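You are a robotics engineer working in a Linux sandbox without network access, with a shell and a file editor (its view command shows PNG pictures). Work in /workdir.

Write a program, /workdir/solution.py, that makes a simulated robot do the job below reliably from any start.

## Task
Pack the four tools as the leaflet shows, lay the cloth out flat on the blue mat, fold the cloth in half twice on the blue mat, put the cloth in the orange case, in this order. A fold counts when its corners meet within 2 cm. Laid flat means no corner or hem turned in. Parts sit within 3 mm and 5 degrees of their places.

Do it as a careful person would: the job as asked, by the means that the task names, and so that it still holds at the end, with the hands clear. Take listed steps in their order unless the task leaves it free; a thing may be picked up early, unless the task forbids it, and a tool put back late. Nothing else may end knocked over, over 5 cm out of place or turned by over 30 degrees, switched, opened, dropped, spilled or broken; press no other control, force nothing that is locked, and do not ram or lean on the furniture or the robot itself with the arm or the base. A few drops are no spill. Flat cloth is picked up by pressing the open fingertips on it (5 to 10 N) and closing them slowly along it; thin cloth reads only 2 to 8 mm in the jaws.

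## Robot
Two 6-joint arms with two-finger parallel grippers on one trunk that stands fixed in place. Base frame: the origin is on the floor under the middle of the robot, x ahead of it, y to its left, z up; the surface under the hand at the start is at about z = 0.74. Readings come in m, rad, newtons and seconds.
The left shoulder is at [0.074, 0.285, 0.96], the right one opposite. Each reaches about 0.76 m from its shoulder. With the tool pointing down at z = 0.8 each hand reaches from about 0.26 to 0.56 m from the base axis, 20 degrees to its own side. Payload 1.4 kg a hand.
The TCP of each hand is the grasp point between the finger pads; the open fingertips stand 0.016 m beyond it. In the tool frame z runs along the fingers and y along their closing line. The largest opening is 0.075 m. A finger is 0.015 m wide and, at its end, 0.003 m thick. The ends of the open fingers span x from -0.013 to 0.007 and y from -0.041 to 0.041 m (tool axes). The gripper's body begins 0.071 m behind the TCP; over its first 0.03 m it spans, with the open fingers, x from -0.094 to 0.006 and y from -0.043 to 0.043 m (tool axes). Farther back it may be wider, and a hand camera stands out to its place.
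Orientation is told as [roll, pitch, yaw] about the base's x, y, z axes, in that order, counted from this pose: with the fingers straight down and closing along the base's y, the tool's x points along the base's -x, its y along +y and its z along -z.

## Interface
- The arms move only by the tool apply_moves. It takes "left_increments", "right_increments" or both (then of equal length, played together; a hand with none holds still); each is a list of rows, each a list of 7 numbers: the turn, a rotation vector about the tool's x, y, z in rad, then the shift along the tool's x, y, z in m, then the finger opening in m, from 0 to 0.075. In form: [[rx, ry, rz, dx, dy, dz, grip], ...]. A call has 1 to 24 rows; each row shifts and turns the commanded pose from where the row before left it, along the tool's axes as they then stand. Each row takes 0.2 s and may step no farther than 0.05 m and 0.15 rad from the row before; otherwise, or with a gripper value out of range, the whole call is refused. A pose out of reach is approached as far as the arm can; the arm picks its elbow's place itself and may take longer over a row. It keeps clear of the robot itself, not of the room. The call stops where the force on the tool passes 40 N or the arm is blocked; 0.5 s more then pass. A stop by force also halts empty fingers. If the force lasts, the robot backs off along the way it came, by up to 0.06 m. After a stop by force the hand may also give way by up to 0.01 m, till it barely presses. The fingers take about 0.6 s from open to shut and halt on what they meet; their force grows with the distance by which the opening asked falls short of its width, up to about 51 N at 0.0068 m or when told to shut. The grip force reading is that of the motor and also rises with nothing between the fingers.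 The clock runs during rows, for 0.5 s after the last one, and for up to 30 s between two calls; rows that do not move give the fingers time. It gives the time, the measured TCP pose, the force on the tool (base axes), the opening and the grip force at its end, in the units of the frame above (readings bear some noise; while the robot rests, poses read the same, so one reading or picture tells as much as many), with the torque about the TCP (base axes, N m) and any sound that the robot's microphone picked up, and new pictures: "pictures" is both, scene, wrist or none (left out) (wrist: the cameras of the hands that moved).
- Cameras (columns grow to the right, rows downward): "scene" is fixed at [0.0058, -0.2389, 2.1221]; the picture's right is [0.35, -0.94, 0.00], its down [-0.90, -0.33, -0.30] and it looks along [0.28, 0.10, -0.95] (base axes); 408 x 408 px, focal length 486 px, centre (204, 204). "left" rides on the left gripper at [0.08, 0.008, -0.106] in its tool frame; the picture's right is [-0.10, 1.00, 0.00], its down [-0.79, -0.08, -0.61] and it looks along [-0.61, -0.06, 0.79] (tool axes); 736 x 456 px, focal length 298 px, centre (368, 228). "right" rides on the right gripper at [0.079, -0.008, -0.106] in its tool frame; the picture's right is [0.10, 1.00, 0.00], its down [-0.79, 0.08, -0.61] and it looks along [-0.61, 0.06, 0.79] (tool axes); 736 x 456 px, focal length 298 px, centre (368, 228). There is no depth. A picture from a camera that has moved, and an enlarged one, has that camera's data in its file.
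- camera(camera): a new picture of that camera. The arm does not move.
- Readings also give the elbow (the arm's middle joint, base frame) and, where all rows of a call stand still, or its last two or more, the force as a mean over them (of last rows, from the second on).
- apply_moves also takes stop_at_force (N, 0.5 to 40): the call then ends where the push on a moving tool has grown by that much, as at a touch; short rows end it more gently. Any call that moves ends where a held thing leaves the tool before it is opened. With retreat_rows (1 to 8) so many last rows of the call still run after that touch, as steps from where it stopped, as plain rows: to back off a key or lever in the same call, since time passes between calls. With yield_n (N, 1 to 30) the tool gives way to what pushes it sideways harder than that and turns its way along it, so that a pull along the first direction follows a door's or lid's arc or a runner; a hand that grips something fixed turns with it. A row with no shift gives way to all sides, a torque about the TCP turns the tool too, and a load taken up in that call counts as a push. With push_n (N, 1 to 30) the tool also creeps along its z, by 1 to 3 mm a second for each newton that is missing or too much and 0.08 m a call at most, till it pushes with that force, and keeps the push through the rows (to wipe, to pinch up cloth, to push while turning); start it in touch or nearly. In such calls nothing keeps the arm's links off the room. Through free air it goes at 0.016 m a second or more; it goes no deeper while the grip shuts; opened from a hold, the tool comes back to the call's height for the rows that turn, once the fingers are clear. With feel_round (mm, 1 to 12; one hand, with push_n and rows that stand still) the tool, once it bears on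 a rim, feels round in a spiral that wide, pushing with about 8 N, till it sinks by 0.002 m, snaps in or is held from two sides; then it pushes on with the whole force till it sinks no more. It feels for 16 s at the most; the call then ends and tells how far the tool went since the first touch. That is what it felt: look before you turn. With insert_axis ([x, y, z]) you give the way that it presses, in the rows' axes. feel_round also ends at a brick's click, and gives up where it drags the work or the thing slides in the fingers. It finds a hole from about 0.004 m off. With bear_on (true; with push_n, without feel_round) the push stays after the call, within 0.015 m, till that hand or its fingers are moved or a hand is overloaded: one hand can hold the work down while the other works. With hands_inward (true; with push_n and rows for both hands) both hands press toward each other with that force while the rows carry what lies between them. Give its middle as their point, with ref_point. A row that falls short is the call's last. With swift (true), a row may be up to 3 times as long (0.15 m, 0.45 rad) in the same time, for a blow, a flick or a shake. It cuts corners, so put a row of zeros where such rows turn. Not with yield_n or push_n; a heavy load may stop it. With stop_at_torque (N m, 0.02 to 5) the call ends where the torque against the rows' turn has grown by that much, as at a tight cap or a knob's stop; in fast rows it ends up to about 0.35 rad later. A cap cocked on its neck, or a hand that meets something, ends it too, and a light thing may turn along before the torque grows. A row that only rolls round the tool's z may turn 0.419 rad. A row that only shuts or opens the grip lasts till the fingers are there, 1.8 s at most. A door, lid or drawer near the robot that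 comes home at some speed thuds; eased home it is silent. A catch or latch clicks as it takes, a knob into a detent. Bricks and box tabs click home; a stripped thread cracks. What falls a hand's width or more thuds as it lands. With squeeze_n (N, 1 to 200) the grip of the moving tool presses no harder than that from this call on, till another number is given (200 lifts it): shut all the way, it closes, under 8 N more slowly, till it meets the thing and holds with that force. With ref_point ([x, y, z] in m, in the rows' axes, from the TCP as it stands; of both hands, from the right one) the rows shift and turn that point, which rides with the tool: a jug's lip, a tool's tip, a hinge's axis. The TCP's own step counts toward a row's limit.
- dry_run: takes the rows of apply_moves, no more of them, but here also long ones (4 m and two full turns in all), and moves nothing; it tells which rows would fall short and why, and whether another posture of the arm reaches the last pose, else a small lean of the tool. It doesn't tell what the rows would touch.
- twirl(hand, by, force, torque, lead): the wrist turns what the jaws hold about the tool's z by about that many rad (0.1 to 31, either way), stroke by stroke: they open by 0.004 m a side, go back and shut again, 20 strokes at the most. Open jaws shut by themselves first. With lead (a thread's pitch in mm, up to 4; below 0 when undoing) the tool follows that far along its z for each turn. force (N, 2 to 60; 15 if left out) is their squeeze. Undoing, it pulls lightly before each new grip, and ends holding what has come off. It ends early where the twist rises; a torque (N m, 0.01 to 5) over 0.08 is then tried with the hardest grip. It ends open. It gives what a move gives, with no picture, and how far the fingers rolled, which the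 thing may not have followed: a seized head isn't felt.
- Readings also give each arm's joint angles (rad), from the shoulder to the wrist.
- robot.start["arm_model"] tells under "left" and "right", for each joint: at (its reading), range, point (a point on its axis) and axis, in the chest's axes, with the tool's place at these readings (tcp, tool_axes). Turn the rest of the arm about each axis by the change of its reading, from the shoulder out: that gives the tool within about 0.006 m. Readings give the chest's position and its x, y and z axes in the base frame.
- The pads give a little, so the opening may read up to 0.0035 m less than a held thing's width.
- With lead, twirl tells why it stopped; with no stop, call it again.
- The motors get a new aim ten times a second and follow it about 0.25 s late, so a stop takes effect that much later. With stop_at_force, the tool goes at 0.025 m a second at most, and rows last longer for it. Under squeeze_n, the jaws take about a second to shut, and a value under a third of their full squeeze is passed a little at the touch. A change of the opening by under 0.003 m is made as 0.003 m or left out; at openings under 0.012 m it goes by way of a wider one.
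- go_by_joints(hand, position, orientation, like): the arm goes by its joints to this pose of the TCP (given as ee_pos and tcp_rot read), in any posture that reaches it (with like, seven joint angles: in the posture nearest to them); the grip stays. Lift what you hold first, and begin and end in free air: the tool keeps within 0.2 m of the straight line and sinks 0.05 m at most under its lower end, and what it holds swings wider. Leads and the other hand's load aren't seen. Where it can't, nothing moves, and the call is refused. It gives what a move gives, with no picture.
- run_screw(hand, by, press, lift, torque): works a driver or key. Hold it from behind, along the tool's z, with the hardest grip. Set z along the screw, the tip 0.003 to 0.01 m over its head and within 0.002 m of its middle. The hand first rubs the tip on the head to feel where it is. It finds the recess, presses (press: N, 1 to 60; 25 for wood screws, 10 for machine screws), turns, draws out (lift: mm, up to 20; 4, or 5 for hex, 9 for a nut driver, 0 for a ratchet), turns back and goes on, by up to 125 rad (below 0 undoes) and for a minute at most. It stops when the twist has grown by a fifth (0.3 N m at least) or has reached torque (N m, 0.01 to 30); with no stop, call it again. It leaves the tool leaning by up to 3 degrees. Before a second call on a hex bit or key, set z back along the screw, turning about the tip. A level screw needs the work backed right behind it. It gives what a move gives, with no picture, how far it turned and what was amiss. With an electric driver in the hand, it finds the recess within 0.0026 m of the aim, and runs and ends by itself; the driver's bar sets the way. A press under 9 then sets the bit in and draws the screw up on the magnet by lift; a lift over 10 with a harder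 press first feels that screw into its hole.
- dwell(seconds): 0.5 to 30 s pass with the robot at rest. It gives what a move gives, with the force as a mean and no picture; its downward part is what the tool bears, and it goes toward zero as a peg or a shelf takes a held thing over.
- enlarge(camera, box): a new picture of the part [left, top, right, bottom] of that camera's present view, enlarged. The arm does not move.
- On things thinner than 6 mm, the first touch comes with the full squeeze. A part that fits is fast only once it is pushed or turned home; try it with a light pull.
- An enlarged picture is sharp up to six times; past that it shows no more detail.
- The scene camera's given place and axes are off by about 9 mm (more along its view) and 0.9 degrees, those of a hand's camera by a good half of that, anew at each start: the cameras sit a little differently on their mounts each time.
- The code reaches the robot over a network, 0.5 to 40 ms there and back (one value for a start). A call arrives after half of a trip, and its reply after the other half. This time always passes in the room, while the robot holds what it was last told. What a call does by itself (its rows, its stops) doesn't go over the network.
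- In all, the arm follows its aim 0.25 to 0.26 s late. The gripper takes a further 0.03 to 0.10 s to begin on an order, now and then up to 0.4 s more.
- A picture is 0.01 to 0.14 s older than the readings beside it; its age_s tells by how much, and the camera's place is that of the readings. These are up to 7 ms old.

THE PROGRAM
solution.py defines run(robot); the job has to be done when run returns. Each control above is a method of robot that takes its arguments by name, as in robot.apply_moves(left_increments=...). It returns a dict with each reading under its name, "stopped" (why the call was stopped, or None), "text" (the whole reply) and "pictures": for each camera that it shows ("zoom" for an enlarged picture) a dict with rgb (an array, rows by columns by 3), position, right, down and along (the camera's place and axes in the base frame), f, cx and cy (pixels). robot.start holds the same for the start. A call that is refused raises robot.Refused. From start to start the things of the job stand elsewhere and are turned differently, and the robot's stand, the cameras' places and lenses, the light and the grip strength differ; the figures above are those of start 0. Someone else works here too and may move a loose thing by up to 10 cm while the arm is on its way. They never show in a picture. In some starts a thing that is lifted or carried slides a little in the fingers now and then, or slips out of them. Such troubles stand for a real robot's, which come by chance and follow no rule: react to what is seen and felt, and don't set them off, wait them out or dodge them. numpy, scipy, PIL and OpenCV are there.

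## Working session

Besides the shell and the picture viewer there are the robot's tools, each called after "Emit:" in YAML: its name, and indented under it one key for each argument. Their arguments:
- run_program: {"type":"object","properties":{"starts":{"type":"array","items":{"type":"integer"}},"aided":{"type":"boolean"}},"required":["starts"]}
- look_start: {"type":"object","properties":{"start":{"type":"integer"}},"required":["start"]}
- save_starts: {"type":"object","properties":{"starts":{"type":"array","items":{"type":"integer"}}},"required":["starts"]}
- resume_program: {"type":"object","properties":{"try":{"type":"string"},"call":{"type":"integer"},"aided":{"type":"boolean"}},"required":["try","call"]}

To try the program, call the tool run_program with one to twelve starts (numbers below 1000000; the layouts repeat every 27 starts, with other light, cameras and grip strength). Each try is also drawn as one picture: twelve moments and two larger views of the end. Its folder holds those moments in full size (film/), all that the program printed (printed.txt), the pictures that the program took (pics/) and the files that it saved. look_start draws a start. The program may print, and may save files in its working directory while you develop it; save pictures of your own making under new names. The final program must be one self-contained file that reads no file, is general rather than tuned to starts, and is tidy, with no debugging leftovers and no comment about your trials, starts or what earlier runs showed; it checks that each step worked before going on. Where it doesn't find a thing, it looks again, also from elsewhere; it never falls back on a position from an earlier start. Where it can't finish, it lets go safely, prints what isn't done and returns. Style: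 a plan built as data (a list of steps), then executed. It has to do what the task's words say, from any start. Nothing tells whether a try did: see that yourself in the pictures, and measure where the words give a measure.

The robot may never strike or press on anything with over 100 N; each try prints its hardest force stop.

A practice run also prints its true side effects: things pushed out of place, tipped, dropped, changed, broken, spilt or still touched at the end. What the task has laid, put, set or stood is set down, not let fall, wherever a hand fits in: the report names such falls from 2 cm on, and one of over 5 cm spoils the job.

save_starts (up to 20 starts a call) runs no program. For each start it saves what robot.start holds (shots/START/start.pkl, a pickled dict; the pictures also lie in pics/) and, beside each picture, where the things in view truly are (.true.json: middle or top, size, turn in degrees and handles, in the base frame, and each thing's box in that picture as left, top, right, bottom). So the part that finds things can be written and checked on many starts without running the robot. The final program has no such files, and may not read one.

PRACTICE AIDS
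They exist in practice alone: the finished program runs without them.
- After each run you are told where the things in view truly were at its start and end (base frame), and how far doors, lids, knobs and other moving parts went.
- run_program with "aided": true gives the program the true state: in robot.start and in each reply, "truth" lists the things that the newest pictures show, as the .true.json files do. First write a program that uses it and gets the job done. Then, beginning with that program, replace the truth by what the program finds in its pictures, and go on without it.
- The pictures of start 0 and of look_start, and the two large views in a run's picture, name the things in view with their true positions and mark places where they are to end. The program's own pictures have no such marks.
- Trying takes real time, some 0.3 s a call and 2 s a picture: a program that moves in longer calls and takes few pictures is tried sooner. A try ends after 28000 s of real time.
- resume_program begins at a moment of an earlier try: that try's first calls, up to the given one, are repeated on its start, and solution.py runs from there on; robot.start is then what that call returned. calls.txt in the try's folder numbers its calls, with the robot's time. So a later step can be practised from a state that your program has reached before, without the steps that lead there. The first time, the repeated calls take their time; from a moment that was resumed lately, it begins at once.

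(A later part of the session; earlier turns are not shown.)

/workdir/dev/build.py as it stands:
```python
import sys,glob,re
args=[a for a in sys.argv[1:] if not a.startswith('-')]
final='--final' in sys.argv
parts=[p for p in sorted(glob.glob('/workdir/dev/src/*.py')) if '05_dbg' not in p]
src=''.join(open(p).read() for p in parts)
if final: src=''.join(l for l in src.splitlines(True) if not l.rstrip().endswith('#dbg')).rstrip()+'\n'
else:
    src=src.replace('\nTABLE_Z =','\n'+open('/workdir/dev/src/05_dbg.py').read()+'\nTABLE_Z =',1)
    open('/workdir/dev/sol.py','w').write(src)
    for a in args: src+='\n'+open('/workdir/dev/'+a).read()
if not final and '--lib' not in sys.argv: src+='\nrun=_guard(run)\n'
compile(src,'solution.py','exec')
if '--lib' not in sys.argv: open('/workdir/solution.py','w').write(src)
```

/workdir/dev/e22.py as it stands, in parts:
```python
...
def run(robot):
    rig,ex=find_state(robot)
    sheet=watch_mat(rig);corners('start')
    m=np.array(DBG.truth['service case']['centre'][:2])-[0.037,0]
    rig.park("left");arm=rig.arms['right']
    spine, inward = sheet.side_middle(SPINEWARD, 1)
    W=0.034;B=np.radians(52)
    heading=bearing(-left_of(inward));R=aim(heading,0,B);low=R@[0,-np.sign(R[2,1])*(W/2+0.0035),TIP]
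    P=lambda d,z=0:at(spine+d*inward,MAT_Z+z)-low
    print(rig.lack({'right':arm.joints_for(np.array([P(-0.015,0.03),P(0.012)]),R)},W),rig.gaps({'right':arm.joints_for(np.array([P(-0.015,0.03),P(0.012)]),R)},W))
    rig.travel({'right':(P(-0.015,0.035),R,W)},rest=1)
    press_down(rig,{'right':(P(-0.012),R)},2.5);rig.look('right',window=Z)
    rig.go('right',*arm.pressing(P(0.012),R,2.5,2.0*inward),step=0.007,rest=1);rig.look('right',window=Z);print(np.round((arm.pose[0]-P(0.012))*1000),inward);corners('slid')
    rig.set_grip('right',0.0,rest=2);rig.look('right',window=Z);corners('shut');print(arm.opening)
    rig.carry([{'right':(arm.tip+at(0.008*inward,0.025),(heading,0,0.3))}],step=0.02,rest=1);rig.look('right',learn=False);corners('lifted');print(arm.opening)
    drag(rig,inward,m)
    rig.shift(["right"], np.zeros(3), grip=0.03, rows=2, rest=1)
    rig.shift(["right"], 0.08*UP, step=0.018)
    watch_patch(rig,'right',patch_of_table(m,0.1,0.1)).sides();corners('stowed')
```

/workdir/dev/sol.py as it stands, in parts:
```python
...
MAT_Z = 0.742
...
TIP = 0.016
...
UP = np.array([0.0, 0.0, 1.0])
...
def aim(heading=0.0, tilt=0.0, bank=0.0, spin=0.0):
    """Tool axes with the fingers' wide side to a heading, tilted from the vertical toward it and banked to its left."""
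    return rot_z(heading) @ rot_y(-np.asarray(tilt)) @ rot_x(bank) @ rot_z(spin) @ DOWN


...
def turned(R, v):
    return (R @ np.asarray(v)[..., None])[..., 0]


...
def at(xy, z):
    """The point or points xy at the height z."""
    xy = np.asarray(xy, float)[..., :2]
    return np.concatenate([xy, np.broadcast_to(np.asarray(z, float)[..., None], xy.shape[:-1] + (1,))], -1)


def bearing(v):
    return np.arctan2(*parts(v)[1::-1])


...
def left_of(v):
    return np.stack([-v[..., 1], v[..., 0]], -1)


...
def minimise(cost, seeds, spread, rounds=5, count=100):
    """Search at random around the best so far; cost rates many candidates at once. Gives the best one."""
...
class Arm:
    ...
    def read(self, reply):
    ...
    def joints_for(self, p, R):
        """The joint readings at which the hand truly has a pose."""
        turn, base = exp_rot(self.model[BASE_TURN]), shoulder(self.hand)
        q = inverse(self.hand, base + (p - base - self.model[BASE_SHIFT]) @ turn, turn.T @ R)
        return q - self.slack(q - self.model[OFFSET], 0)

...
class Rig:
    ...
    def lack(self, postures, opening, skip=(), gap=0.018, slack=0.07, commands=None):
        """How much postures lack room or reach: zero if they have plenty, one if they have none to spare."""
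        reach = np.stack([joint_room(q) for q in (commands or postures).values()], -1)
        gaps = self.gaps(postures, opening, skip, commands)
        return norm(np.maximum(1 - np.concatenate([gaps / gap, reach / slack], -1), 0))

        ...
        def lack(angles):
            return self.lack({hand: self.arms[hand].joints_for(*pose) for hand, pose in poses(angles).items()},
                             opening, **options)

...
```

```bash
cd /workdir/dev; sed -n 230,443p src/70_cloth.py; cat src/75_fold.py
```

```text
    rig.recover()
    holding = [hand for hand, arm in rig.arms.items() if arm.holding]
    if all(rig.arms[hand].tip[2] < 0.80 for hand in holding):
        return unpinch(rig)
    for hand in holding:
        arm = rig.arms[hand]
        if not rig.arms[OTHER[hand]].holding:
            rig.park(OTHER[hand])
        near_mat = np.clip(arm.tip[:2], rig.mat[:2] - [0.06, 0.12], rig.mat[:2] + [0.12, 0.2])
        stops = np.linspace(arm.tip, at(near_mat, MAT_Z + 0.02), 5)[1:]
        rig.carry([{hand: (tip, (attitude(arm.pose[1])[0], 0, 0))} for tip in stops])
        rig.set_grip(hand, 0.03, rest=1)
        rig.shift([hand], 0.07 * UP)


def patch_of_table(middle, half_x, half_y):
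    spots = at(middle, MAT_Z) + box(np.linspace(-half_x, half_x, 5), np.linspace(-half_y, half_y, 5), (0,))
    return spots[spots[:, 0] > 0.19]


def complete_sheet(rig, views, hands):
    """The cloth's outline, with more views of whatever part of it is hidden."""
    sheet = Sheet(views)
    for _ in range(2):
        if len(sheet.hidden) < 12:
            break
        spots = at(sheet.hidden[::len(sheet.hidden) // 12], MAT_Z)
        hand = min(hands, key=lambda h: norm(spots.mean(0) - shoulder(h)))
        sheet = Sheet(sheet.views + [rig.survey(hand, spots, (0.25, 0.45), upright=2)])
    return sheet


def watch_mat(rig):
    """The cloth's outline as both hands see it from above the mat's near side."""
    poses, _ = rig.posed({hand: ([0.285, 0.8 * rig.mat[1] + 0.115 * SIDE[hand], 1.0], (0, 0, 0)) for hand in SIDE},
                         {hand: (None, DOWN) for hand in SIDE})
    rig.travel({hand: (*pose, 0.0) for hand, pose in poses.items()}, rest=1)
    views = [rig.look(hand) for hand in SIDE]
    try:
        return complete_sheet(rig, views, SIDE)
    except Trouble:
        return find_cloth(rig)


def watch_patch(rig, hand, patch):
    """The cloth's outline on a patch of the table, from two sides."""
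    view = rig.survey(hand, patch, (0.25, 0.45), upright=2)
    return Sheet([view, rig.survey(hand, patch, (0.25, 0.45), upright=2, away_from=[view.p])])


def find_cloth(rig):
    """Look for the cloth beside the mat and on it."""
    rig.park("right")
    for shift in ([0.0, 0.33], [0.0, 0.05], [0.1, 0.45], [-0.05, 0.55]):
        view = rig.survey("left", patch_of_table(rig.mat[:2] + shift, 0.15, 0.17), (0.3, 0.5), upright=2)
        try:
            rough = Sheet([view])
        except Trouble:
            continue
        spots = at(rough.rim[::len(rough.rim) // 20], MAT_Z)
        return complete_sheet(rig, [view, rig.survey("left", spots, (0.3, 0.5), upright=2, away_from=[view.p])], ["left"])
    raise Trouble("the cloth is nowhere to be seen")


# -------------------------------------------------------- spreading the cloth

def site_on_mat(rig, wanted, half):
    """The place nearest to a wanted one at which a thing of some half size lies on the mat."""
    play = np.maximum(MAT_HALF - half - 0.014, 0)
    return np.clip(wanted, rig.mat[:2] - play, rig.mat[:2] + play)


def cloth_site(rig):
    return site_on_mat(rig, [0.40, max(0.0, 0.02 + rig.mat[1] / 2)], CLOTH / 2)


def hem_pinch(hand, corner, other_end, inward, doubled):
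    """A pinch at one end of an edge whose ridge runs along that edge; farther in, it takes only the top layer."""
    deep = 0.022 * (doubled and corner.angle > 1.15)
    way = unit(other_end - corner.point)
    return Pinch(hand, corner.point + (0.014 + deep) * way + deep * inward, inward, 0.3 * way, from_side=True, leeway=0.024)


def lay_by_hem(rig, sheet, way):
    """Lay the cloth, held at both ends of an edge, at its site or a little beyond. Gives the side that trailed."""
    hem, site = 0.048, cloth_site(rig) + 0.04 * np.maximum(way, 0)
    lay_out(rig, CLOTH - hem, site + way * (CLOTH / 2 - hem - 0.012), way, left_of(AHEAD))
    press_hem_flat(rig, sheet, way)
    return -way


def open_crumple(rig, sheet, tried):
    """Find an edge of a crumpled cloth and lay it out by that edge. Gives the side that trailed.

    Drawn out by a tip, the cloth ends in a corner; spread between tip and corner, a third corner trails.
    """
    rig.park("right")
    tips = sorted(sheet.corners(), key=lambda c: min(c.flaw, 0.9 + 0.5 * c.angle) - 8 * norm(c.point - sheet.middle)
                  + sum(norm(c.point - spot) < 0.03 for spot in tried))
    pinches = (Pinch("left", tip.point + 0.02 * tip.inward, left_of(tip.inward), -0.3 * tip.inward, play=1.0) for tip in tips)
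    pinch = next((pinch for pinch in pinches if plan_pinches(rig, sheet, [pinch])), None)
    if pinch is None:
        raise Trouble("no tip of the cloth is in reach")
    tried.append(pinch.spot)
    take_cloth(rig, sheet, [pinch])
    left, y = rig.arms["left"], max(rig.mat[1] - 0.17, -0.13)
    heading = attitude(left.pose[1])[0]
    carry_cloth(rig, [{"left": stop} for stop in (
        (at(left.tip, 0.86), heading), ((0.18 + left.tip[0] / 2, left.tip[1], 1.02), heading / 2),
        ((0.36, (left.tip[1] + y) / 2, 1.13), 0.0), ((0.33, y + 0.04, 1.16), -0.3), ((0.32, y, 1.15), -0.4))], rest=2)
    carry_cloth(rig, [{"left": stop} for stop in (
        ((0.34, y + 0.07, 1.09), -0.2), ((0.38, y + 0.19, 0.99), 0.3), ((0.42, y + 0.3, 0.87), 0.8), ((0.45, y + 0.39, 0.77), 1.2))])
    DBG.cloth("drawn")  #dbg

    sheet = watch_patch(rig, "right", patch_of_table([0.35, y + 0.1], 0.09, 0.11))
    tail = Corner(sheet, int(norm(sheet.rim - left.tip[:2]).argmax()))
    side = int(tail.lengths[1] > tail.lengths[0])
    edge = tail.stretches[side]
    spot = edge[min(len(edge) - 8, 25)] if len(edge) > 20 else tail.point
    inward = unit(unit(left.tip[:2] - spot) + (1 - 2 * side) * left_of(unit(edge[-1] - edge[0])))
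    take_cloth(rig, sheet, [Pinch("right", spot + 0.02 * inward, left_of(inward), play=1.2, leeway=0.016)])
    y = max(rig.mat[1] + 0.03, 0.02)
    span = lay_out(rig, 0.22, np.array([0.30, y]), -AHEAD, left_of(AHEAD))
    topple_ridge(rig, ["right"], -AHEAD)

    sheet = watch_patch(rig, "right", patch_of_table([0.46, y], 0.09, 0.13))
    corners = [c for c in sheet.corners() if norm(c.point - left.tip[:2]) > 0.15] or sheet.corners()
    apex = max(corners, key=lambda c: c.point[0] - 0.015 * min(c.flaw, 2) + 0.2 * min(norm(c.point - left.tip[:2]), CLOTH))
    DBG.log("apex", round(span, 3), np.round(apex.point, 3), round(apex.flaw, 1))  #dbg
    inward = left_of(unit(left.tip[:2] - apex.point))
    take_cloth(rig, sheet, [hem_pinch("right", apex, left.tip[:2], inward, span > 1.12 * CLOTH)])
    return lay_by_hem(rig, sheet, AHEAD)


def likely_edges(sheet, trailing):
    """Pairs of corners, with the cloth on their left, likeliest to be the ends of an edge first."""
    hindmost = (sheet.rim @ trailing).max()
    edges = []
    for first, second in itertools.permutations(sheet.corners(), 2):
        ends = np.array([first.point, second.point])
        length, inward = norm(ends[1] - ends[0]), left_of(unit(ends[1] - ends[0]))
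        beyond = ((ends[0] - sheet.rim) @ inward).max()
        doubt = (2 * abs(length - CLOTH) + 1.2 * beyond + 0.02 * (min(first.flaw, 2.5) + min(second.flaw, 2.5))
                 + 0.1 * (hindmost - ends @ trailing).sum())
        if length > 0.19 and doubt < 0.3:
            edges.append((doubt, first, second))
    return [edge[1:] for edge in sorted(edges, key=lambda edge: edge[0])]


def lay_by_edge(rig, sheet, trailing):
    """Lift the cloth by both ends of an edge and lay it on its site. Gives the side that trailed, or None."""
    for ends in likely_edges(sheet, trailing)[:4]:
        inward = left_of(unit(ends[1].point - ends[0].point))
        shares = [(("right", "left"), AHEAD), (("left", "right"), -AHEAD)][::1 if inward[0] < 0 else -1]
        for hands, way in shares[:1 if abs(inward[0]) > 0.6 else 2]:
            pinches = [hem_pinch(hands[k], ends[k], ends[1 - k].point, inward, sheet.area < 0.62 * CLOTH ** 2) for k in (0, 1)]
            if plan_pinches(rig, sheet, pinches):
                DBG.log("edge", np.round([c.point for c in ends], 3).tolist(), way[0])  #dbg
                take_cloth(rig, sheet, pinches)
                return lay_by_hem(rig, sheet, way)
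    return None


def slide_cloth(rig, sheet, stroke):
    """Press on the edge that faces a way and draw the cloth along, which also unrolls what is turned under behind."""
    way = unit(stroke)
    right, left = sheet.quad(way)[1:3]
    shares = ({hand: 0.5 + 0.28 * SIDE[hand] * np.sign(way[0]) for hand in SIDE} if abs(way[0]) > 0.7
              else {"left" if way[1] > 0 else "right": 0.5})
    DBG.log("slide", np.round(stroke, 3))  #dbg
    return stroke_cloth(rig, sheet, [Pinch(hand, right + share * (left - right) - 0.014 * way, unit(left - right), play=0.4, leeway=0.03)
                                     for hand, share in shares.items()], stroke, 0.07, 6.0)


def overhang(rig, sheet):
    """How far the cloth reaches over the mat's border, along x and along y."""
    return (np.abs(place((0, 0, -rig.mat[2]), sheet.rim - rig.mat[:2])) - MAT_HALF).max(0)


def spread_cloth(rig, sheet):
    """Lay the cloth out, again and again if need be, till its outline is a whole square on the mat."""
    tried, slides = [], 0
    trailing = -AHEAD if (np.abs(sheet.middle - rig.mat[:2]) < MAT_HALF).all() else None
    for _ in range(16):
        lengths, dents, bulges = sheet.sides()
        frame, offset = sheet.frame(), cloth_site(rig) - sheet.middle
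        square = (sheet.area > 0.88 * CLOTH ** 2 and lengths.min() > CLOTH - 0.05 and lengths.max() < CLOTH + 0.025
                  and abs(bearing(frame[1] - frame[0])) < 0.25)
        flat = (square and sheet.area > 0.96 * CLOTH ** 2 and lengths.min() > CLOTH - 0.013 and dents.max() < 0.009
                and bulges.max() < 0.013)
        astray = np.maximum(overhang(rig, sheet) + 0.003, np.abs(offset) - 0.04)
        if flat and astray.max() < 0:
            return sheet
        stroke = None
        if flat:
            stroke = np.clip(offset, -0.07, 0.07) * np.eye(2)[astray.argmax()]
        elif square and slides < 2 and trailing is not None and lengths[1::2].max() > CLOTH - 0.013:
            stroke = 0.05 * trailing
        try:
            slides += 1
            if stroke is None or slides > 4 or not slide_cloth(rig, sheet, stroke):
                slides = 0
                trailing = None if trailing is None else lay_by_edge(rig, sheet, trailing)
                if trailing is None:
                    trailing = open_crumple(rig, sheet, tried)
        except Trouble as trouble:
            DBG.log("TROUBLE", trouble, where(trouble))  #dbg
            put_cloth_down(rig)
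            trailing = AHEAD if trailing is None else trailing
        sheet = watch_mat(rig)
        DBG.checkpoint(sheet_views=[v.n for v in sheet.views], trailing=trailing)  #dbg
    raise Trouble("the cloth does not lie flat")


# ------------------------------------------------ folding and stowing the cloth

WIDE, FIRM = 0.044, 18.0
SLANT, SPINEWARD = along(np.radians([55, -45]))


def check_fold(sheet, ahead, breadth):
    """Make sure that the outline is half a cloth long toward ahead, and of the given breadth."""
    lengths, dents, _ = sheet.sides(ahead)
    errors = lengths - [CLOTH / 2, breadth, CLOTH / 2, breadth]
    if errors.min() < -0.03 or errors.max() > 0.025 or dents.max() > 0.02:
        raise Trouble("the fold is not neat")
    return sheet


def fold_once(rig, sheet):
    """Lift the cloth by its middle line and lay it down doubled, at a slant that lets both hands get at it again."""
    sides = {"right": sheet.side_middle(AHEAD, 0), "left": sheet.side_middle(AHEAD, 2)}
    take_cloth(rig, sheet, [Pinch(hand, spot + 0.014 * inward, left_of(inward), 2 * inward, play=0.1, leeway=0.0)
                            for hand, (spot, inward) in sides.items()], [(WIDE, FIRM)], exactly=True)
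    DBG.cloth("pinched"); rig.look("left", learn=False); rig.look("right", learn=False)  #dbg
    site = site_on_mat(rig, [0.385, 0.02 + rig.mat[1] / 3], (np.abs(left_of(SLANT)) / 2 + SLANT / 4) * CLOTH)
    lay_out(rig, CLOTH / 2 - 0.015, site + (CLOTH / 4 - 0.015) * SLANT, SLANT, left_of(SLANT), slack=-0.004, floor=0.008)
    topple_ridge(rig, SIDE, SLANT)
    return watch_mat(rig)


def edge_seen(view, spot, inward, level=MAT_Z):
    """Where the cloth begins on the line through a spot, by the mean of the places of two open fingers."""
    steps = np.arange(-0.04, 0.06, 0.0005)
    lines = spot + np.multiply.outer([-WIDE / 2, WIDE / 2], left_of(inward))[:, None] + steps[:, None] * inward
    pixels = view.pixels(at(lines, level))
    yellow = view.sample(is_yellowish(view.rgb), pixels) > 0.5
    if yellow[:, 0].any() or not (yellow.any(1) | ~view.free(pixels).all(1)).all():
        raise Trouble("the cloth has been moved")
    return spot + np.where(yellow.any(1), steps[yellow.argmax(1)], 0.01).mean() * inward


def toe_pose(spot, R):
    """The TCP's place when the narrow side of the fingertips stands on the mat at a spot."""
    return at(spot, MAT_Z) - R @ [TOE, 0.0, TIP]


def toe_of(arm):
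    return arm.pose[0] + arm.pose[1] @ [TOE, 0.0, TIP]


def push_upper_layer(rig, R, spot, stroke):
    """Stroke the upper layer back from the doubled cloth's open edge."""
    arm, p = rig.arms["right"], toe_pose(spot, R)
    press_down(rig, {"right": (p, R)}, 5.0)
    start = at(arm.pose[0], p[2])
    rig.go("right", *arm.pressing(start + at(stroke, 0.0), R, 5.0, 2.5 * unit(stroke)), step=0.007, rest=1)
    DBG.log("pushed", np.round((start - p) * 1000), round((arm.pose[0] - start)[:2] @ unit(stroke), 4))  #dbg
    rig.go("right", arm.pose[0] + 0.02 * UP, R, step=0.02)
    DBG.cloth("bared")  #dbg


def take_open_edge(rig, R, edge, inward):
    """Pinch the doubled cloth at its open edge. A pinch takes only the layer that it stands on, so bare the lower one."""
    def gauge(error):
        toe = toe_of(arm)
        inside = (toe[:2] - edge_seen(rig.look("right", learn=False), toe[:2], inward, toe[2] - 0.001)) @ inward
        return error + (inside - foothold - error @ inward) * inward

    arm = rig.arms["right"]
    edge = edge_seen(rig.look("right", learn=False), edge, inward)
    for foothold, stroke in ((0.0035, 0.018), (0.002, 0.012), (0.003, 0.012)):
        push_upper_layer(rig, R, edge + (0.042 - stroke) * inward, stroke * inward)
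        poses = {"right": (toe_pose(edge + foothold * inward, R), R)}
        press_down(rig, poses, FIRM, True, gauge)
        edge = toe_of(arm)[:2] - foothold * inward
        rig.look("right", window=(248,125,488,274))  #dbg
        close_on_cloth(rig, poses, {"right": np.zeros(3)}, WIDE, FIRM)
        rig.look("right", window=(248,125,488,274))  #dbg
        rig.shift(poses, 0.025 * UP, step=0.02, rest=1)
        view = rig.look("right", learn=False)
        beneath = place((*edge, bearing(inward)), box(np.linspace(0.012, 0.022, 5), np.linspace(-0.015, 0.015, 9), (MAT_Z,)))
        left_behind = view.sample(is_yellowish(view.rgb), view.pixels(beneath)).mean()
        DBG.log("beneath", round(left_behind, 2), arm.opening); DBG.cloth("edge")  #dbg
        if arm.holding and left_behind < 0.9:
            return
        unpinch(rig)
        rig.go("right", toe_pose(edge, R) + 0.03 * UP, R, WIDE)
    raise Trouble("the lower layer could not be pinched")


def fold_again(rig, sheet):
    """Lift the doubled cloth by its short middle line and lay it down in four layers."""
    (edge, inward), (crease, back) = sheet.side_middle(SLANT, 3), sheet.side_middle(SLANT, 1)
    plan = plan_pinches(rig, sheet, [
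        Pinch("right", edge + 0.014 * inward, left_of(inward), 2 * inward, play=0.1, leeway=0.0, tilt=0.4),
        Pinch("left", crease + 0.012 * back, left_of(back), 0.5 * back, play=0.1, leeway=0.0)], WIDE, 0.02 * inward, FIRM)
    if plan is None:
        raise Trouble("the hands have no room at the doubled cloth")
    poses = plan[0]
    rig.travel({hand: (p + 0.035 * UP, R, WIDE) for hand, (p, R) in poses.items()}, rest=1)
    take_open_edge(rig, poses.pop("right")[1], edge, inward)
    R = poses["left"][1]
    crease = edge_seen(rig.look("left", learn=False), crease, back, MAT_Z + 0.002)
    poses = {"left": (toe_pose(crease + 0.003 * back, R), R)}
    press_down(rig, poses, FIRM, exactly=True)
    rig.look("left", window=(248,125,488,274))  #dbg
    close_on_cloth(rig, poses, {"left": np.zeros(3)}, WIDE, FIRM)
    rig.look("left", window=(248,125,488,274))  #dbg
    rig.shift(poses, 0.025 * UP, step=0.02)
    DBG.cloth("pinched"); rig.look("right", learn=False); rig.look("left", learn=False)  #dbg
    site = site_on_mat(rig, [max(rig.mat[0] - 0.06, 0.35), rig.mat[1] / 3], CLOTH / 4 + 0.03)
    lay_out(rig, CLOTH / 2 - 0.015, site + (CLOTH / 4 - 0.015) * SPINEWARD, SPINEWARD, left_of(SPINEWARD), slack=-0.004, floor=0.008)
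    rig.look("right", learn=False); rig.look("left", learn=False)  #dbg
    rig.shift(SIDE, np.zeros(3), grip=0.026, rows=2, rest=1)
    rig.shift(SIDE, 0.07 * UP, step=0.018)
    DBG.cloth("released")  #dbg
    return watch_mat(rig)


def stow_cloth(rig, sheet, middle):
    """Take the folded cloth by the middle of its spine and draw it over the rim into the case, so that it trails flat."""
    rig.park("left")
    spine, inward = sheet.side_middle(SPINEWARD, 1)
    take_cloth(rig, sheet, [Pinch("right", spine - 0.016 * inward, inward, -2 * left_of(inward), from_side=True,
                                  play=0.1, leeway=0.0, lean=0.05)], ((0.046, FIRM), (0.058, FIRM)), exactly=True)
    rig.look("right", learn=False); DBG.cloth("taken")  #dbg
    arm, way, drag = rig.arms["right"], -left_of(AHEAD), 0.12
    tail, last_tail = arm.tip[:2] + drag * inward, middle + (CLOTH / 4 - 0.013 - drag) * way
    reach = norm(last_tail - tail)
    curve = interpolate.CubicHermiteSpline([0, 1], [tail, last_tail], [-0.7 * reach * inward, 1.3 * reach * way])
    heading, stops = attitude(arm.pose[1])[0] - bearing(-inward), []
    for share in np.linspace(0, 1, 16)[1:]:
        forward_way = unit(curve(share, 1))
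        spot = curve(share) + drag * forward_way
        height = np.interp((spot - middle) @ way, [-0.19, -0.13, -0.03, 0.03, 0.06], [0.04, 0.08, 0.085, 0.05, 0.012])
        stops.append({"right": (at(spot, MAT_Z + height), heading + bearing(forward_way))})
    for part in (stops[:4], stops[4:8], stops[8:12], stops[12:]):  #dbg
        carry_cloth(rig, part, step=0.018); rig.look("right", learn=False); DBG.cloth("drag")  #dbg
    stops = stops[-1:]  #dbg
    carry_cloth(rig, stops, step=0.018)
    rig.shift(["right"], at(0.012 * way, 0.0), grip=0.024, rows=2, rest=1)
    rig.shift(["right"], at(0.008 * way, 0.008), at(0.012 * way, 0.08), step=0.018)
    DBG.cloth("stowed")  #dbg
```

```bash
cd /workdir/dev; cat x0.py e18.py src/05_dbg.py q.py; sed -n 1,200p tools.py
```

```text
import glob as _glob
def cached(rig,robot):
    for f in sorted(_glob.glob('/workdir/runs/*/calib*.pkl'))[::-1]+_glob.glob('/workdir/runs/011_start*/state0028.pkl'):
        st=_thaw(_pickle.load(open(f,'rb')))
        if np.allclose(st['scene']['position'],robot.start['pictures']['scene']['position']):
            for h,a in rig.arms.items():
                for k in('model','spread','sightings'): setattr(a,k,st['arms'][h][k])
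            rig.mat=st['rig']['mat'];DBG.truth.update({**st['truth'],**DBG.truth});return True
def find_state(robot):
    best=None
    for f in sorted(_glob.glob('/workdir/runs/*/state*.pkl'))[::-1][:600]:
        st=_pickle.load(open(f,'rb'))
        d=sum(norm(st['arms'][h]['reading'][0]-robot.start[h+'_ee_pos']) for h in SIDE)+abs(st.get('t',robot.start['time_s'])-robot.start['time_s'])*0.002
        if d<0.003 and (best is None or d<best[0]): best=d,f
    print(best[1][-32:]);return DBG.resume(robot,best[1])
def resync(rig):
    for h,a in rig.arms.items():
        p,R=a.reading;r=rig.robot.go_by_joints(hand=h,position=[float(x) for x in p],orientation=[float(x) for x in Rotation.from_matrix(R@DOWN).as_euler('xyz')]);a.command=(p,R);a.read(r)
def blocks(rig):
    rig.blocks.pop('case',None);T=DBG.truth;l=T['case leaflet'];rig.blocks['leaflet']=Block([*l['centre'][:2],np.radians(l['yaw']+90)],(0.0965,0.21),1.005,lean=0.4)
    c=np.array(T['service case']['centre'][:2])
    for k,(d,h) in enumerate((((0,.104),(.143,.002)),((0,-.104),(.143,.002)),((-.141,0),(.002,.106)),((.104,0),(.039,.106)))): rig.blocks['case%d'%k]=Block([*(c+d),0],h,0.776)
    rig.blocks['packed']=Block([c[0]+0.102,c[1],0],(0.026,0.095),0.85)
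    rig.blocks['tray']=Block([rig.mat[0]+0.02,rig.mat[1]+0.585,0],(0.085,0.065),0.77)
    rig.blocks.pop('tools',None)
    for n,r,t in(('screen spray',0.018,0.847),('module puller',0.03,0.805),('dusting brush',0.021,0.83),('pocket torch',0.014,0.825)):
        if n in T: rig.blocks[n]=Block([*T[n]['centre'][:2],0],(0,0),t,radius=r)
VIEWS=[[0.41, 0.04, 0.9, 0.27, 0.5, -0.08],[0.35, 0.15, 0.9, 1.16, 0.52, 0.67],[0.36, 0.34, 0.89, -0.09, -0.21, 0.6],[0.3, 0.19, 0.95, 1.44, -0.1, 0.42],[0.5, 0.26, 0.95, 0.73, 0.24, 0.95],[0.39, 0.3, 0.9, 1.43, 0.63, -0.62]]
def park0(rig,h): rig.park(h)
def calibrate0(rig,robot,hands=('right','left')):
    rig.mat=m=find_mat([View(robot.start['pictures'][c]) for c in('scene','left','right')])
    if DBG.truth: rig.mat=m=np.r_[DBG.truth['blue mat']['top'][:2],0]
    for h in SIDE: rig.look(h)
    park0(rig,'left')
    for h in hands:
        s=SIDE[h]
        for c in VIEWS:
            rig.travel({h:([c[0]+0.5*(m[0]-0.41),m[1]*0.8+s*c[1],c[2]],aim(-s*c[3],c[4],0,-s*c[5]),None)},rest=1)
            rig.look(h)
        if h!=hands[-1]: park0(rig,h)
    DBG.dump('calib',dict(arms={h:vars(a) for h,a in rig.arms.items()},rig=dict(mat=rig.mat),truth=DBG.truth,scene=dict(position=DBG.scene['position'])))
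def corners(t):
    c=np.array(DBG.truth['cloth']['own_corners']);print(t,(c*1000).round().astype(int).tolist(),DBG.truth['cloth']['lies_open'])
def run(robot):
    rig,ex=find_state(robot)
    sheet=watch_mat(rig)
    if sheet.area>0.7*CLOTH**2: sheet=fold_once(rig,sheet);corners('once');sheet.sides(SLANT);DBG.checkpoint()
    if sheet.area>0.4*CLOTH**2: sheet=fold_again(rig,sheet);corners('twice');sheet.sides(SPINEWARD);DBG.checkpoint()
    m=np.array(DBG.truth['service case']['centre'][:2])-[0.037,0]
    stow_cloth(rig,sheet,m);watch_patch(rig,'right',patch_of_table(m,0.1,0.1)).sides();corners('stowed')
np.set_printoptions(legacy='1.25',suppress=True,linewidth=200)
import pickle as _pickle, time as _time, json as _json
def _freeze(o):
    if isinstance(o,dict): return {k:_freeze(v) for k,v in o.items()}
    if type(o) in(list,tuple): return type(o)(_freeze(v) for v in o)
    if globals().get(type(o).__name__) is type(o) and hasattr(o,'__dict__'): return {'__cls__':type(o).__name__,**_freeze(vars(o))}
    return o
def _thaw(o):
    if isinstance(o,dict):
        d={k:_thaw(v) for k,v in o.items()}
        if '__cls__' in d:
            c=globals()[d.pop('__cls__')];x=c.__new__(c);vars(x).update(d);return x
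        return d
    if type(o) in(list,tuple): return type(o)(_thaw(v) for v in o)
    return o
class _Proxy:
    def __init__(s,r): s._r=r; s.start=r.start; s.Refused=r.Refused
    def __getattr__(s,n):
        f=getattr(s._r,n)
        def g(**k):
            t=_time.time(); r=f(**k); DBG.n+=1; DBG.real+=_time.time()-t
            if r.get('truth'):
                for x in r['truth']: DBG.truth[x['name']]=x
            if 'time_s' in r: DBG.t=r['time_s']
            odd=[f'{a}: {r[a]}' for a in r if 'out of reach' in a or 'sound' in a or 'heard' in a]
            if r.get('stopped'): odd.append('STOP '+r['stopped'])
            if odd and n!='dry_run': DBG.log('!!',*odd)
            return r
        return g
class _Dbg:
    f=None;n=0;t=0;real=0;truth={};k=0;t0=_time.time()
    def start(s,rig):
        s.rig=rig; s.raw=rig.robot; s.scene=getattr(s,'scene',None) or rig.robot.start['pictures']['scene']; rig.robot=_Proxy(rig.robot); s.f=open('dbg.txt','w')
        for x in rig.robot.start.get('truth') or []: s.truth[x['name']]=x
    def log(s,*a):
        print(f'[{s.n} {s.t:.0f}s {_time.time()-s.t0:.0f}r]',*a,file=s.f,flush=True)
    def view(s,hand,v,pic):
        a=s.rig.arms.get(hand)
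        d=dict(hand=hand,n=s.n,p=v.p,R=v.R,f=v.f,centre=v.centre,gain=v.gain,mat=s.rig.mat,truth=dict(s.truth))
        if a: d.update(pose=a.pose,lens=a.lens(),opening=a.opening,q=a.q,model=a.model,poses={h:(b.pose,b.opening) for h,b in s.rig.arms.items()})
        _pickle.dump(d,open(f'v{s.n:04d}.pkl','wb')); v.n=s.n
    def cloth(s,tag):
        c=s.truth.get('cloth')
        if c: s.log('cloth',tag,(np.array(c['own_corners'])*1000).round().astype(int).tolist(),c['lies_open'],c['top_z'])
    def image(s,name,im):
        cv2.imwrite(f'd{s.n:04d}_{name}.jpg',np.clip(im,0,255).astype(np.uint8)[...,::-1] if im.ndim==3 else np.clip(im,0,255).astype(np.uint8),[cv2.IMWRITE_JPEG_QUALITY,90])
    def dump(s,name,obj): _pickle.dump(_freeze(obj),open(f'{name}{s.n:04d}.pkl','wb'))
    def checkpoint(s,**extra):
        s.rig.robot.dwell(seconds=0.5)
        st=dict(arms={h:vars(a) for h,a in s.rig.arms.items()},rig={k:v for k,v in vars(s.rig).items() if k not in('robot','arms','reply')},n=s.n,t=s.t,extra=extra,truth=s.truth,scene=dict(position=s.scene['position']))
        _pickle.dump(_freeze(st),open(f'state{s.n:04d}.pkl','wb')); s.log('checkpoint',s.n,*extra)
    def resume(s,robot,path):
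        st=_thaw(_pickle.load(open(path,'rb')));rig=Rig.__new__(Rig);vars(rig).update(st['rig']);rig.robot=robot;rig.jammed=False;rig.arms={}
        for h,d in st['arms'].items(): rig.arms[h]=Arm.__new__(Arm);rig.arms[h].adrift=False;vars(rig.arms[h]).update(d)
        s.truth=st['truth'];s.n=st['n'];s.scene=st['scene'];s.start(rig)
        return rig,st['extra']
DBG=_Dbg()

def _guard(f):
    def run(robot):
        try: f(robot)
        except Exception as e:
            import traceback;DBG.log(traceback.format_exc());print('EXC',repr(e)[:100],[x.lineno for x in traceback.extract_tb(e.__traceback__)])
    return run
def where(e):
    import traceback;return [f'{x.name}:{x.lineno}' for x in traceback.extract_tb(e.__traceback__)][1:]
from tools import *
r=sys.argv[1];a=int(sys.argv[2]) if len(sys.argv)>2 else 0
seg(r,a,999)
N=[n for n in viewnums(r) if n>=a];print(N)
ims=[raw(r,n)[20:420,70:670].copy() for n in N]
for i,n in zip(ims,N): cv2.putText(i,str(n),(5,25),0,0.9,(255,255,255),2)
show(ims,4,scale=0.72)
import glob,pickle,json,os,re,sys
from sol import *
from mont import mont
np.set_printoptions(precision=3,suppress=True,linewidth=160)
def rundir(r): return r if r.startswith('/') else '/workdir/runs/'+r.replace('_s','_start').replace('starttart','start')
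def picfile(run,n):
    ns=viewnums(run);f=sorted(glob.glob(f'{rundir(run)}/pics/*.png'),key=lambda x:int(os.path.basename(x).split('_')[0]));return f[len(f)-len(ns)+ns.index(n)]
def viewnums(run): return sorted(int(x[-8:-4]) for x in glob.glob(f'{rundir(run)}/v????.pkl'))
def raw(run,n): return cv2.imread(picfile(run,n))
def getview(run,n):
    d=pickle.load(open(f'{rundir(run)}/v{n:04d}.pkl','rb'));f=picfile(run,n);j=json.load(open(f[:-4]+'.json'));j['rgb']=cv2.imread(f)[:,:,::-1]
    v=View(j,d['gain']);v.p,v.R=d['p'],d['R'];v.d=d;v.n=n
    return v
def show(ims,cols,name='m1',scale=1):
    o=mont([np.clip(i,0,255).astype(np.uint8) for i in ims],cols)
    if scale!=1: o=cv2.resize(o,None,fx=scale,fy=scale,interpolation=cv2.INTER_AREA if scale<1 else cv2.INTER_CUBIC)
    cv2.imwrite(f'/workdir/dev/{name}.png',o)
def ortho(v,x0,x1,y0,y1,z,res):
    X,Y=np.meshgrid(np.arange(x1,x0,-res),np.arange(y1,y0,-res),indexing='ij')
    return v.sample(v.rgb,v.pixels(at(np.dstack([X,Y]),z)))[...,::-1].copy()
def fit(im,w=736,h=456):
    s=min(w/im.shape[1],h/im.shape[0]);im=cv2.resize(im,None,fx=s,fy=s,interpolation=cv2.INTER_AREA if s<1 else cv2.INTER_CUBIC)
    return cv2.copyMakeBorder(im,0,max(0,h-im.shape[0]),0,max(0,w-im.shape[1]),0)[:h,:w]
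def checkpoints(run): return sorted(int(x[-8:-4]) for x in glob.glob(f'{rundir(run)}/state????.pkl'))
def topview(run,n,c=None,half=0.26,res=0.0013,z=0.745):
    v=getview(run,n);t=v.d['truth'].get('cloth');c=v.d['mat'] if c is None else c
    im=np.ascontiguousarray(ortho(v,c[0]-half,c[0]+half,c[1]-half,c[1]+half,z,res))
    if t:
        for k,p in enumerate(t['own_corners']): u=(int((c[1]+half-p[1])/res),int((c[0]+half-p[0])/res));cv2.circle(im,u,2,(0,0,255),-1);cv2.putText(im,str(k),u,0,0.5,(0,0,255),1)
    cv2.putText(im,f'{run[-7:]} {n}',(2,14),0,0.5,(255,255,255),1);return im
def log(run,pat='.',skip='register|travel|viewp|settle',w=190):
    for l in open(rundir(run)+'/dbg.txt').read().splitlines():
        if re.search(pat,l) and not re.search(skip,l):
            l=re.sub(r'\[(\d+) \d+s \d+r\]',r'\1',l).replace(', ',' ').replace("'",'').replace('stopped in row','').replace('; the commanded pose is now the measured one','');l=re.sub(r' +',' ',l);l=re.sub(r'(?<!\d)0\.','.',l);print(l[:w])
DBG.dump=lambda *a:None
DBG.log=lambda *a:None
def fullview(run,n):
    v=getview(run,n);d=v.d;h=d['hand'];sol=[]
    for k,((p,R),o) in d['poses'].items():
        sol+=[s@R.T+p for s in finger_solids(o)+HAND_BODY+HAND_CAMERA*(k!=h)]
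    v.blocked=grown(v.shadow(sol+[PLATFORM]),v.f/45);return v
def drawsheet(run,S,n,c=None,half=0.26,res=0.0019,corners=True):
    c=S.middle if c is None else c;im=topview(run,n,c,half,res)
    px=lambda p:np.round(np.c_[(c[1]+half-np.atleast_2d(p)[:,1])/res,(c[0]+half-np.atleast_2d(p)[:,0])/res]).astype(np.int32)
    cv2.polylines(im,[px(S.rim)],True,(0,0,0),1)
    for u in px(S.hidden) if len(S.hidden) else []: cv2.circle(im,tuple(u),1,(255,0,255))
    for k in S.corners() if corners else []:
        u=px(k.point)[0];good=k.flaw<1;cv2.circle(im,tuple(u),4,(0,255,0) if good else (255,255,255),1)
        if k.flaw<2: cv2.putText(im,f'{k.flaw:.1f}',tuple(u+[4,12]),0,0.4,(255,255,255),1)
        if good:
            for s in k.stretches: cv2.line(im,tuple(u),tuple(px(s[-1])[0]),(0,255,0),1)
    return im
def sheets(run): return sorted(int(x[-8:-4]) for x in glob.glob(f'{rundir(run)}/sheet????.pkl'))
def sheetpic(run,n,half=0.26,res=0.0019,k=-1):
    d=pickle.load(open(f'{rundir(run)}/sheet{n:04d}.pkl','rb'));V=[fullview(run,i) for i in d['views']]
    return drawsheet(run,Sheet(V),d['views'][k],half=half,res=res)
def finalsheets(run):
    S=sheets(run);C=checkpoints(run);return [S[0] if len(S)<2 or S[1]-S[0]>6 else S[1]]+[max(s for s in S if s<c) for c in C]
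def seqpics(run,n=8,half=0.26,res=0.0024):
    ims=[]
    for s in finalsheets(run)[:n]:
        try: ims.append(sheetpic(run,s,half,res))
        except Exception as e: print(run,s,e)
    return ims+[ims[0]*0]*(n-len(ims))
def brief(run):
    o=[]
    for l in open(rundir(run)+'/dbg.txt'):
        if not l.startswith('['): continue
        n=l[1:].split()[0];l=l.split('] ',1)[-1].strip()
        if l.startswith('PINCH'): o.append('P'+''.join(m[0]+('+' if float(m[1])>0.0006 else '-') for m in re.findall(r"'(l|r)\w+': \(([\d.]+)",l)))
        elif l.startswith('hem'): o.append(l[4:])
        elif l.startswith('span'): o.append(l[:9])
        elif l.startswith('TROUB'): o.append(l[8:].split('[')[0])
        elif l.startswith('checkp'): o.append(f'|{n}|')
        elif l.startswith('!!'): o.append('!'+('slip' if 'left the tool' in l else 'arm' if 'other arm' in l else 'far' if 'out of reach' in l else l[3:60]))
    print(run[-7:],' '.join(o))
def brief(run):
    o=[]
    for l in open(rundir(run)+'/dbg.txt'):
        if not l.startswith('['): continue
        n=l[1:].split()[0];l=l.split('] ',1)[-1].strip()
        if l.startswith('PINCH'): o.append('P'+''.join(m[0]+('+' if float(m[1])>0.0006 else '-') for m in re.findall(r"'(l|r)\w+': \(([\d.]+)",l)))
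        elif l.startswith('edge ['): o.append('E'+('+' if l.endswith(' 1.0') else '-'))
        elif l.startswith('apex'): o.append('apex'+l.split()[1][1:])
        elif l.startswith('cloth rel'): o.append('r'+l.split()[-2][1:])
        elif l.startswith('cloth stro'): o.append('s'+l.split()[-2][1:])
        elif l.startswith('TROUB'): o.append(l[8:].split('[')[0].replace('the ',''))
        elif l.startswith('checkp'): o.append(f'|{n}|')
        elif l.startswith('FLAT'): o.append('FLAT')
        elif l.startswith('!!'): o.append('!'+('slip' if 'left the tool' in l else 'arm' if 'other arm' in l else 'far' if 'out of reach' in l else l[3:60]))
    print(run[-7:],' '.join(o))
def runs(k): return sorted((os.path.basename(x) for x in glob.glob(f'/workdir/runs/{k:03d}_*')),key=lambda x:int(x.split('start')[1]))
def seg(r,a,b,w=200,skip='register|viewp|settle|travel'):
    print('---',r)
    for l in open(rundir(r)+'/dbg.txt').read().splitlines():
        m=re.match(r'\[(\d+) \d+s \d+r\] (.*)',l)
        if m and a<=int(m[1])<=b and not re.match(skip,m[2]):
            print(m[1],re.sub(r'(?<!\d)0\.','.',re.sub(' +',' ',m[2].replace(', ',' ').replace("'",'')))[:w])
```

```bash
cd /workdir/dev; python - <<'E'
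s=open('e22.py').read()
s=s.replace("""    W=0.034;B=np.radians(52)
    heading=bearing(-left_of(inward));R=aim(heading,0,B);low=R@[0,-np.sign(R[2,1])*(W/2+0.0035),TIP]
    P=lambda d,z=0:at(spine+d*inward,MAT_Z+z)-low
""","""    W=0.034;B=np.radians(52)
    heading=bearing(-left_of(inward));want=np.array([heading,0,B])
    def lowest(R): return turned(R,np.stack([0*R[...,2,1],-np.sign(R[...,2,1])*(W/2+0.0035),TIP+0*R[...,2,1]],-1))+0.007*np.abs(R[...,2,0])[...,None]*-UP
    def cost(a):
        R=aim(*parts(a));q=arm.joints_for(np.array([at(spine+d*inward,MAT_Z+z)-lowest(R) for d,z in((-0.015,0.03),(0.012,0))]),R)
        return (((a-want)/[0.5,0.3,0.5])**2).sum(-1)+6*rig.lack({'right':q},W,gap=0.014,slack=0.05).max(0)**2
    best=minimise(cost,[want],0.2);print(np.degrees(best-want),cost(best))
    R=aim(*best);low=lowest(R);heading=best[0]
    P=lambda d,z=0:at(spine+d*inward,MAT_Z+z)-low
""")
open('e22.py','w').write(s)
E
python build.py x0.py e22.py && python mock.py 039_start25:182 2>&1 | tail -20
```

```text
r/runs/039_start25/state0182.pkl
start [[-215, 0, 0], [-107, -108, 0], [0, 0, 0], [-108, 107, 0]] 0.26
[-3.29563394  0.47550447 -1.39731789] 0.01637838721299432
[0.27400338 0.        ] [[0.01987529 0.45610443]
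 [0.02665818 0.44136986]]
[-5.  1. -8.] [-0.70695908  0.70725446]
slid [[-215, 0, 0], [-107, -108, 0], [0, 0, 0], [-108, 107, 0]] 0.26
shut [[-215, 0, 0], [-107, -108, 0], [0, 0, 0], [-108, 107, 0]] 0.26
0.002
lifted [[-215, 0, 0], [-107, -108, 0], [0, 0, 0], [-108, 107, 0]] 0.26
0.002
drag [[-215, 0, 0], [-107, -108, 0], [0, 0, 0], [-108, 107, 0]] 0.26
drag [[-215, 0, 0], [-107, -108, 0], [0, 0, 0], [-108, 107, 0]] 0.26
drag [[-215, 0, 0], [-107, -108, 0], [0, 0, 0], [-108, 107, 0]] 0.26
stowed [[-150, -150, 0], [0, -150, 0], [0, 0, 0], [-150, 0, 0]] 0.26
039_start25:182 sim 330 cpu 2
```

Emit:
resume_program:
  try: "039_start25"
  call: 182
  aided: true

```text
start 25: the program ran to its end; ended at 333 s after 25 calls; force stops 0; side effects: none; picture: runs/042_start25/film.png
truly, at the start (base frame, m): screen spray middle [0.729, -0.4, 0.793], turned 149.0 degrees; module puller middle [0.536, -0.54, 0.772], turned 120.0 degrees; dusting brush middle [0.585, -0.384, 0.785], turned -17.0 degrees; pocket torch middle [0.596, -0.29, 0.782], turned 98.0 degrees; cloth middle [0.357, 0.32, 0.757], its own corners [[0.227, 0.315, 0.745], [0.3, 0.292, 0.74], [0.446, 0.263, 0.743], [0.423, 0.455, 0.741]], 33% lying open; blue mat top [0.36, -0.04, 0.742], turned -90.0 degrees; orange case top [0.288, -0.375, 0.744], turned -90.0 degrees; service case middle [0.325, -0.375, 0.758], turned -90.0 degrees; brush holder middle [0.52, -0.345, 0.749], turned -90.0 degrees; case leaflet middle [0.689, -0.037, 0.873], turned -91.0 degrees
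truly, at the end (base frame, m): screen spray middle [0.729, -0.4, 0.793], turned 149.0 degrees; module puller middle [0.536, -0.54, 0.772], turned 120.0 degrees; dusting brush middle [0.585, -0.384, 0.785], turned -17.0 degrees; pocket torch middle [0.596, -0.29, 0.782], turned 98.0 degrees; cloth middle [0.288, -0.37, 0.747], its own corners [[0.219, -0.289, 0.748], [0.223, -0.295, 0.745], [0.22, -0.295, 0.747], [0.218, -0.291, 0.747]], 25% lying open; blue mat top [0.36, -0.04, 0.742], turned -90.0 degrees; orange case top [0.288, -0.375, 0.744], turned -90.0 degrees; service case middle [0.325, -0.375, 0.758], turned -90.0 degrees; brush holder middle [0.52, -0.345, 0.749], turned -90.0 degrees; scrap tray middle [0.38, 0.545, 0.755], turned -90.0 degrees; case leaflet middle [0.689, -0.037, 0.873], turned -91.0 degrees; sending box hood middle [0.375, 0.78, 0.787], turned -90.0 degrees
r/runs/039_start25/state0182.pkl
start [[-6, 4, 2], [20, 6, 0], [0, 0, 0], [-3, 3, 2]] 0.26
[0. 0. 0.] 0.0
[0. 0.] [[0.02564551 0.45982441]
 [0.02534342 0.44491026]]
[ 8. -7.  0.] [-0.61102698  0.79160977]
slid [[-6, 4, 2], [20, 6, 0], [0, 0, 0], [-3, 3, 2]] 0.26
shut [[-7, 6, 1], [21, 3, -1], [0, 0, 0], [-4, 4, 1]] 0.25
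0.0021
lifted [[-7, 5, 1], [23, -3, -1], [0, 0, 0], [-4, 4, 0]] 0.24
0.0021
drag [[-1, 9, 2], [16, -15, -1], [0, 0, 0], [0, 6, 2]] 0.23
drag [[-1, 9, 0], [15, -16, -1], [0, 0, 0], [0, 6, 0]] 0.2
drag [[-1, 5, 1], [3, 0, -2], [0, 0, 0], [-2, 4, 0]] 0.24
stowed [[-1, 6, 1], [3, 0, -2], [0, 0, 0], [-2, 4, 0]] 0.25
```

```bash
cd /workdir/dev; python q.py 042_start25 170 | tail -20
```

```text
--- 042_start25
188 pressed 2.5 {right: [2.0 -3.0 .0]}
207 sides [158 160 149 159] [ 2 -2 -1 -2] [3 3 3 8] .271 [ .289 -.374]
[184, 185, 189, 191, 193, 195, 197, 199, 201, 205, 207]
```

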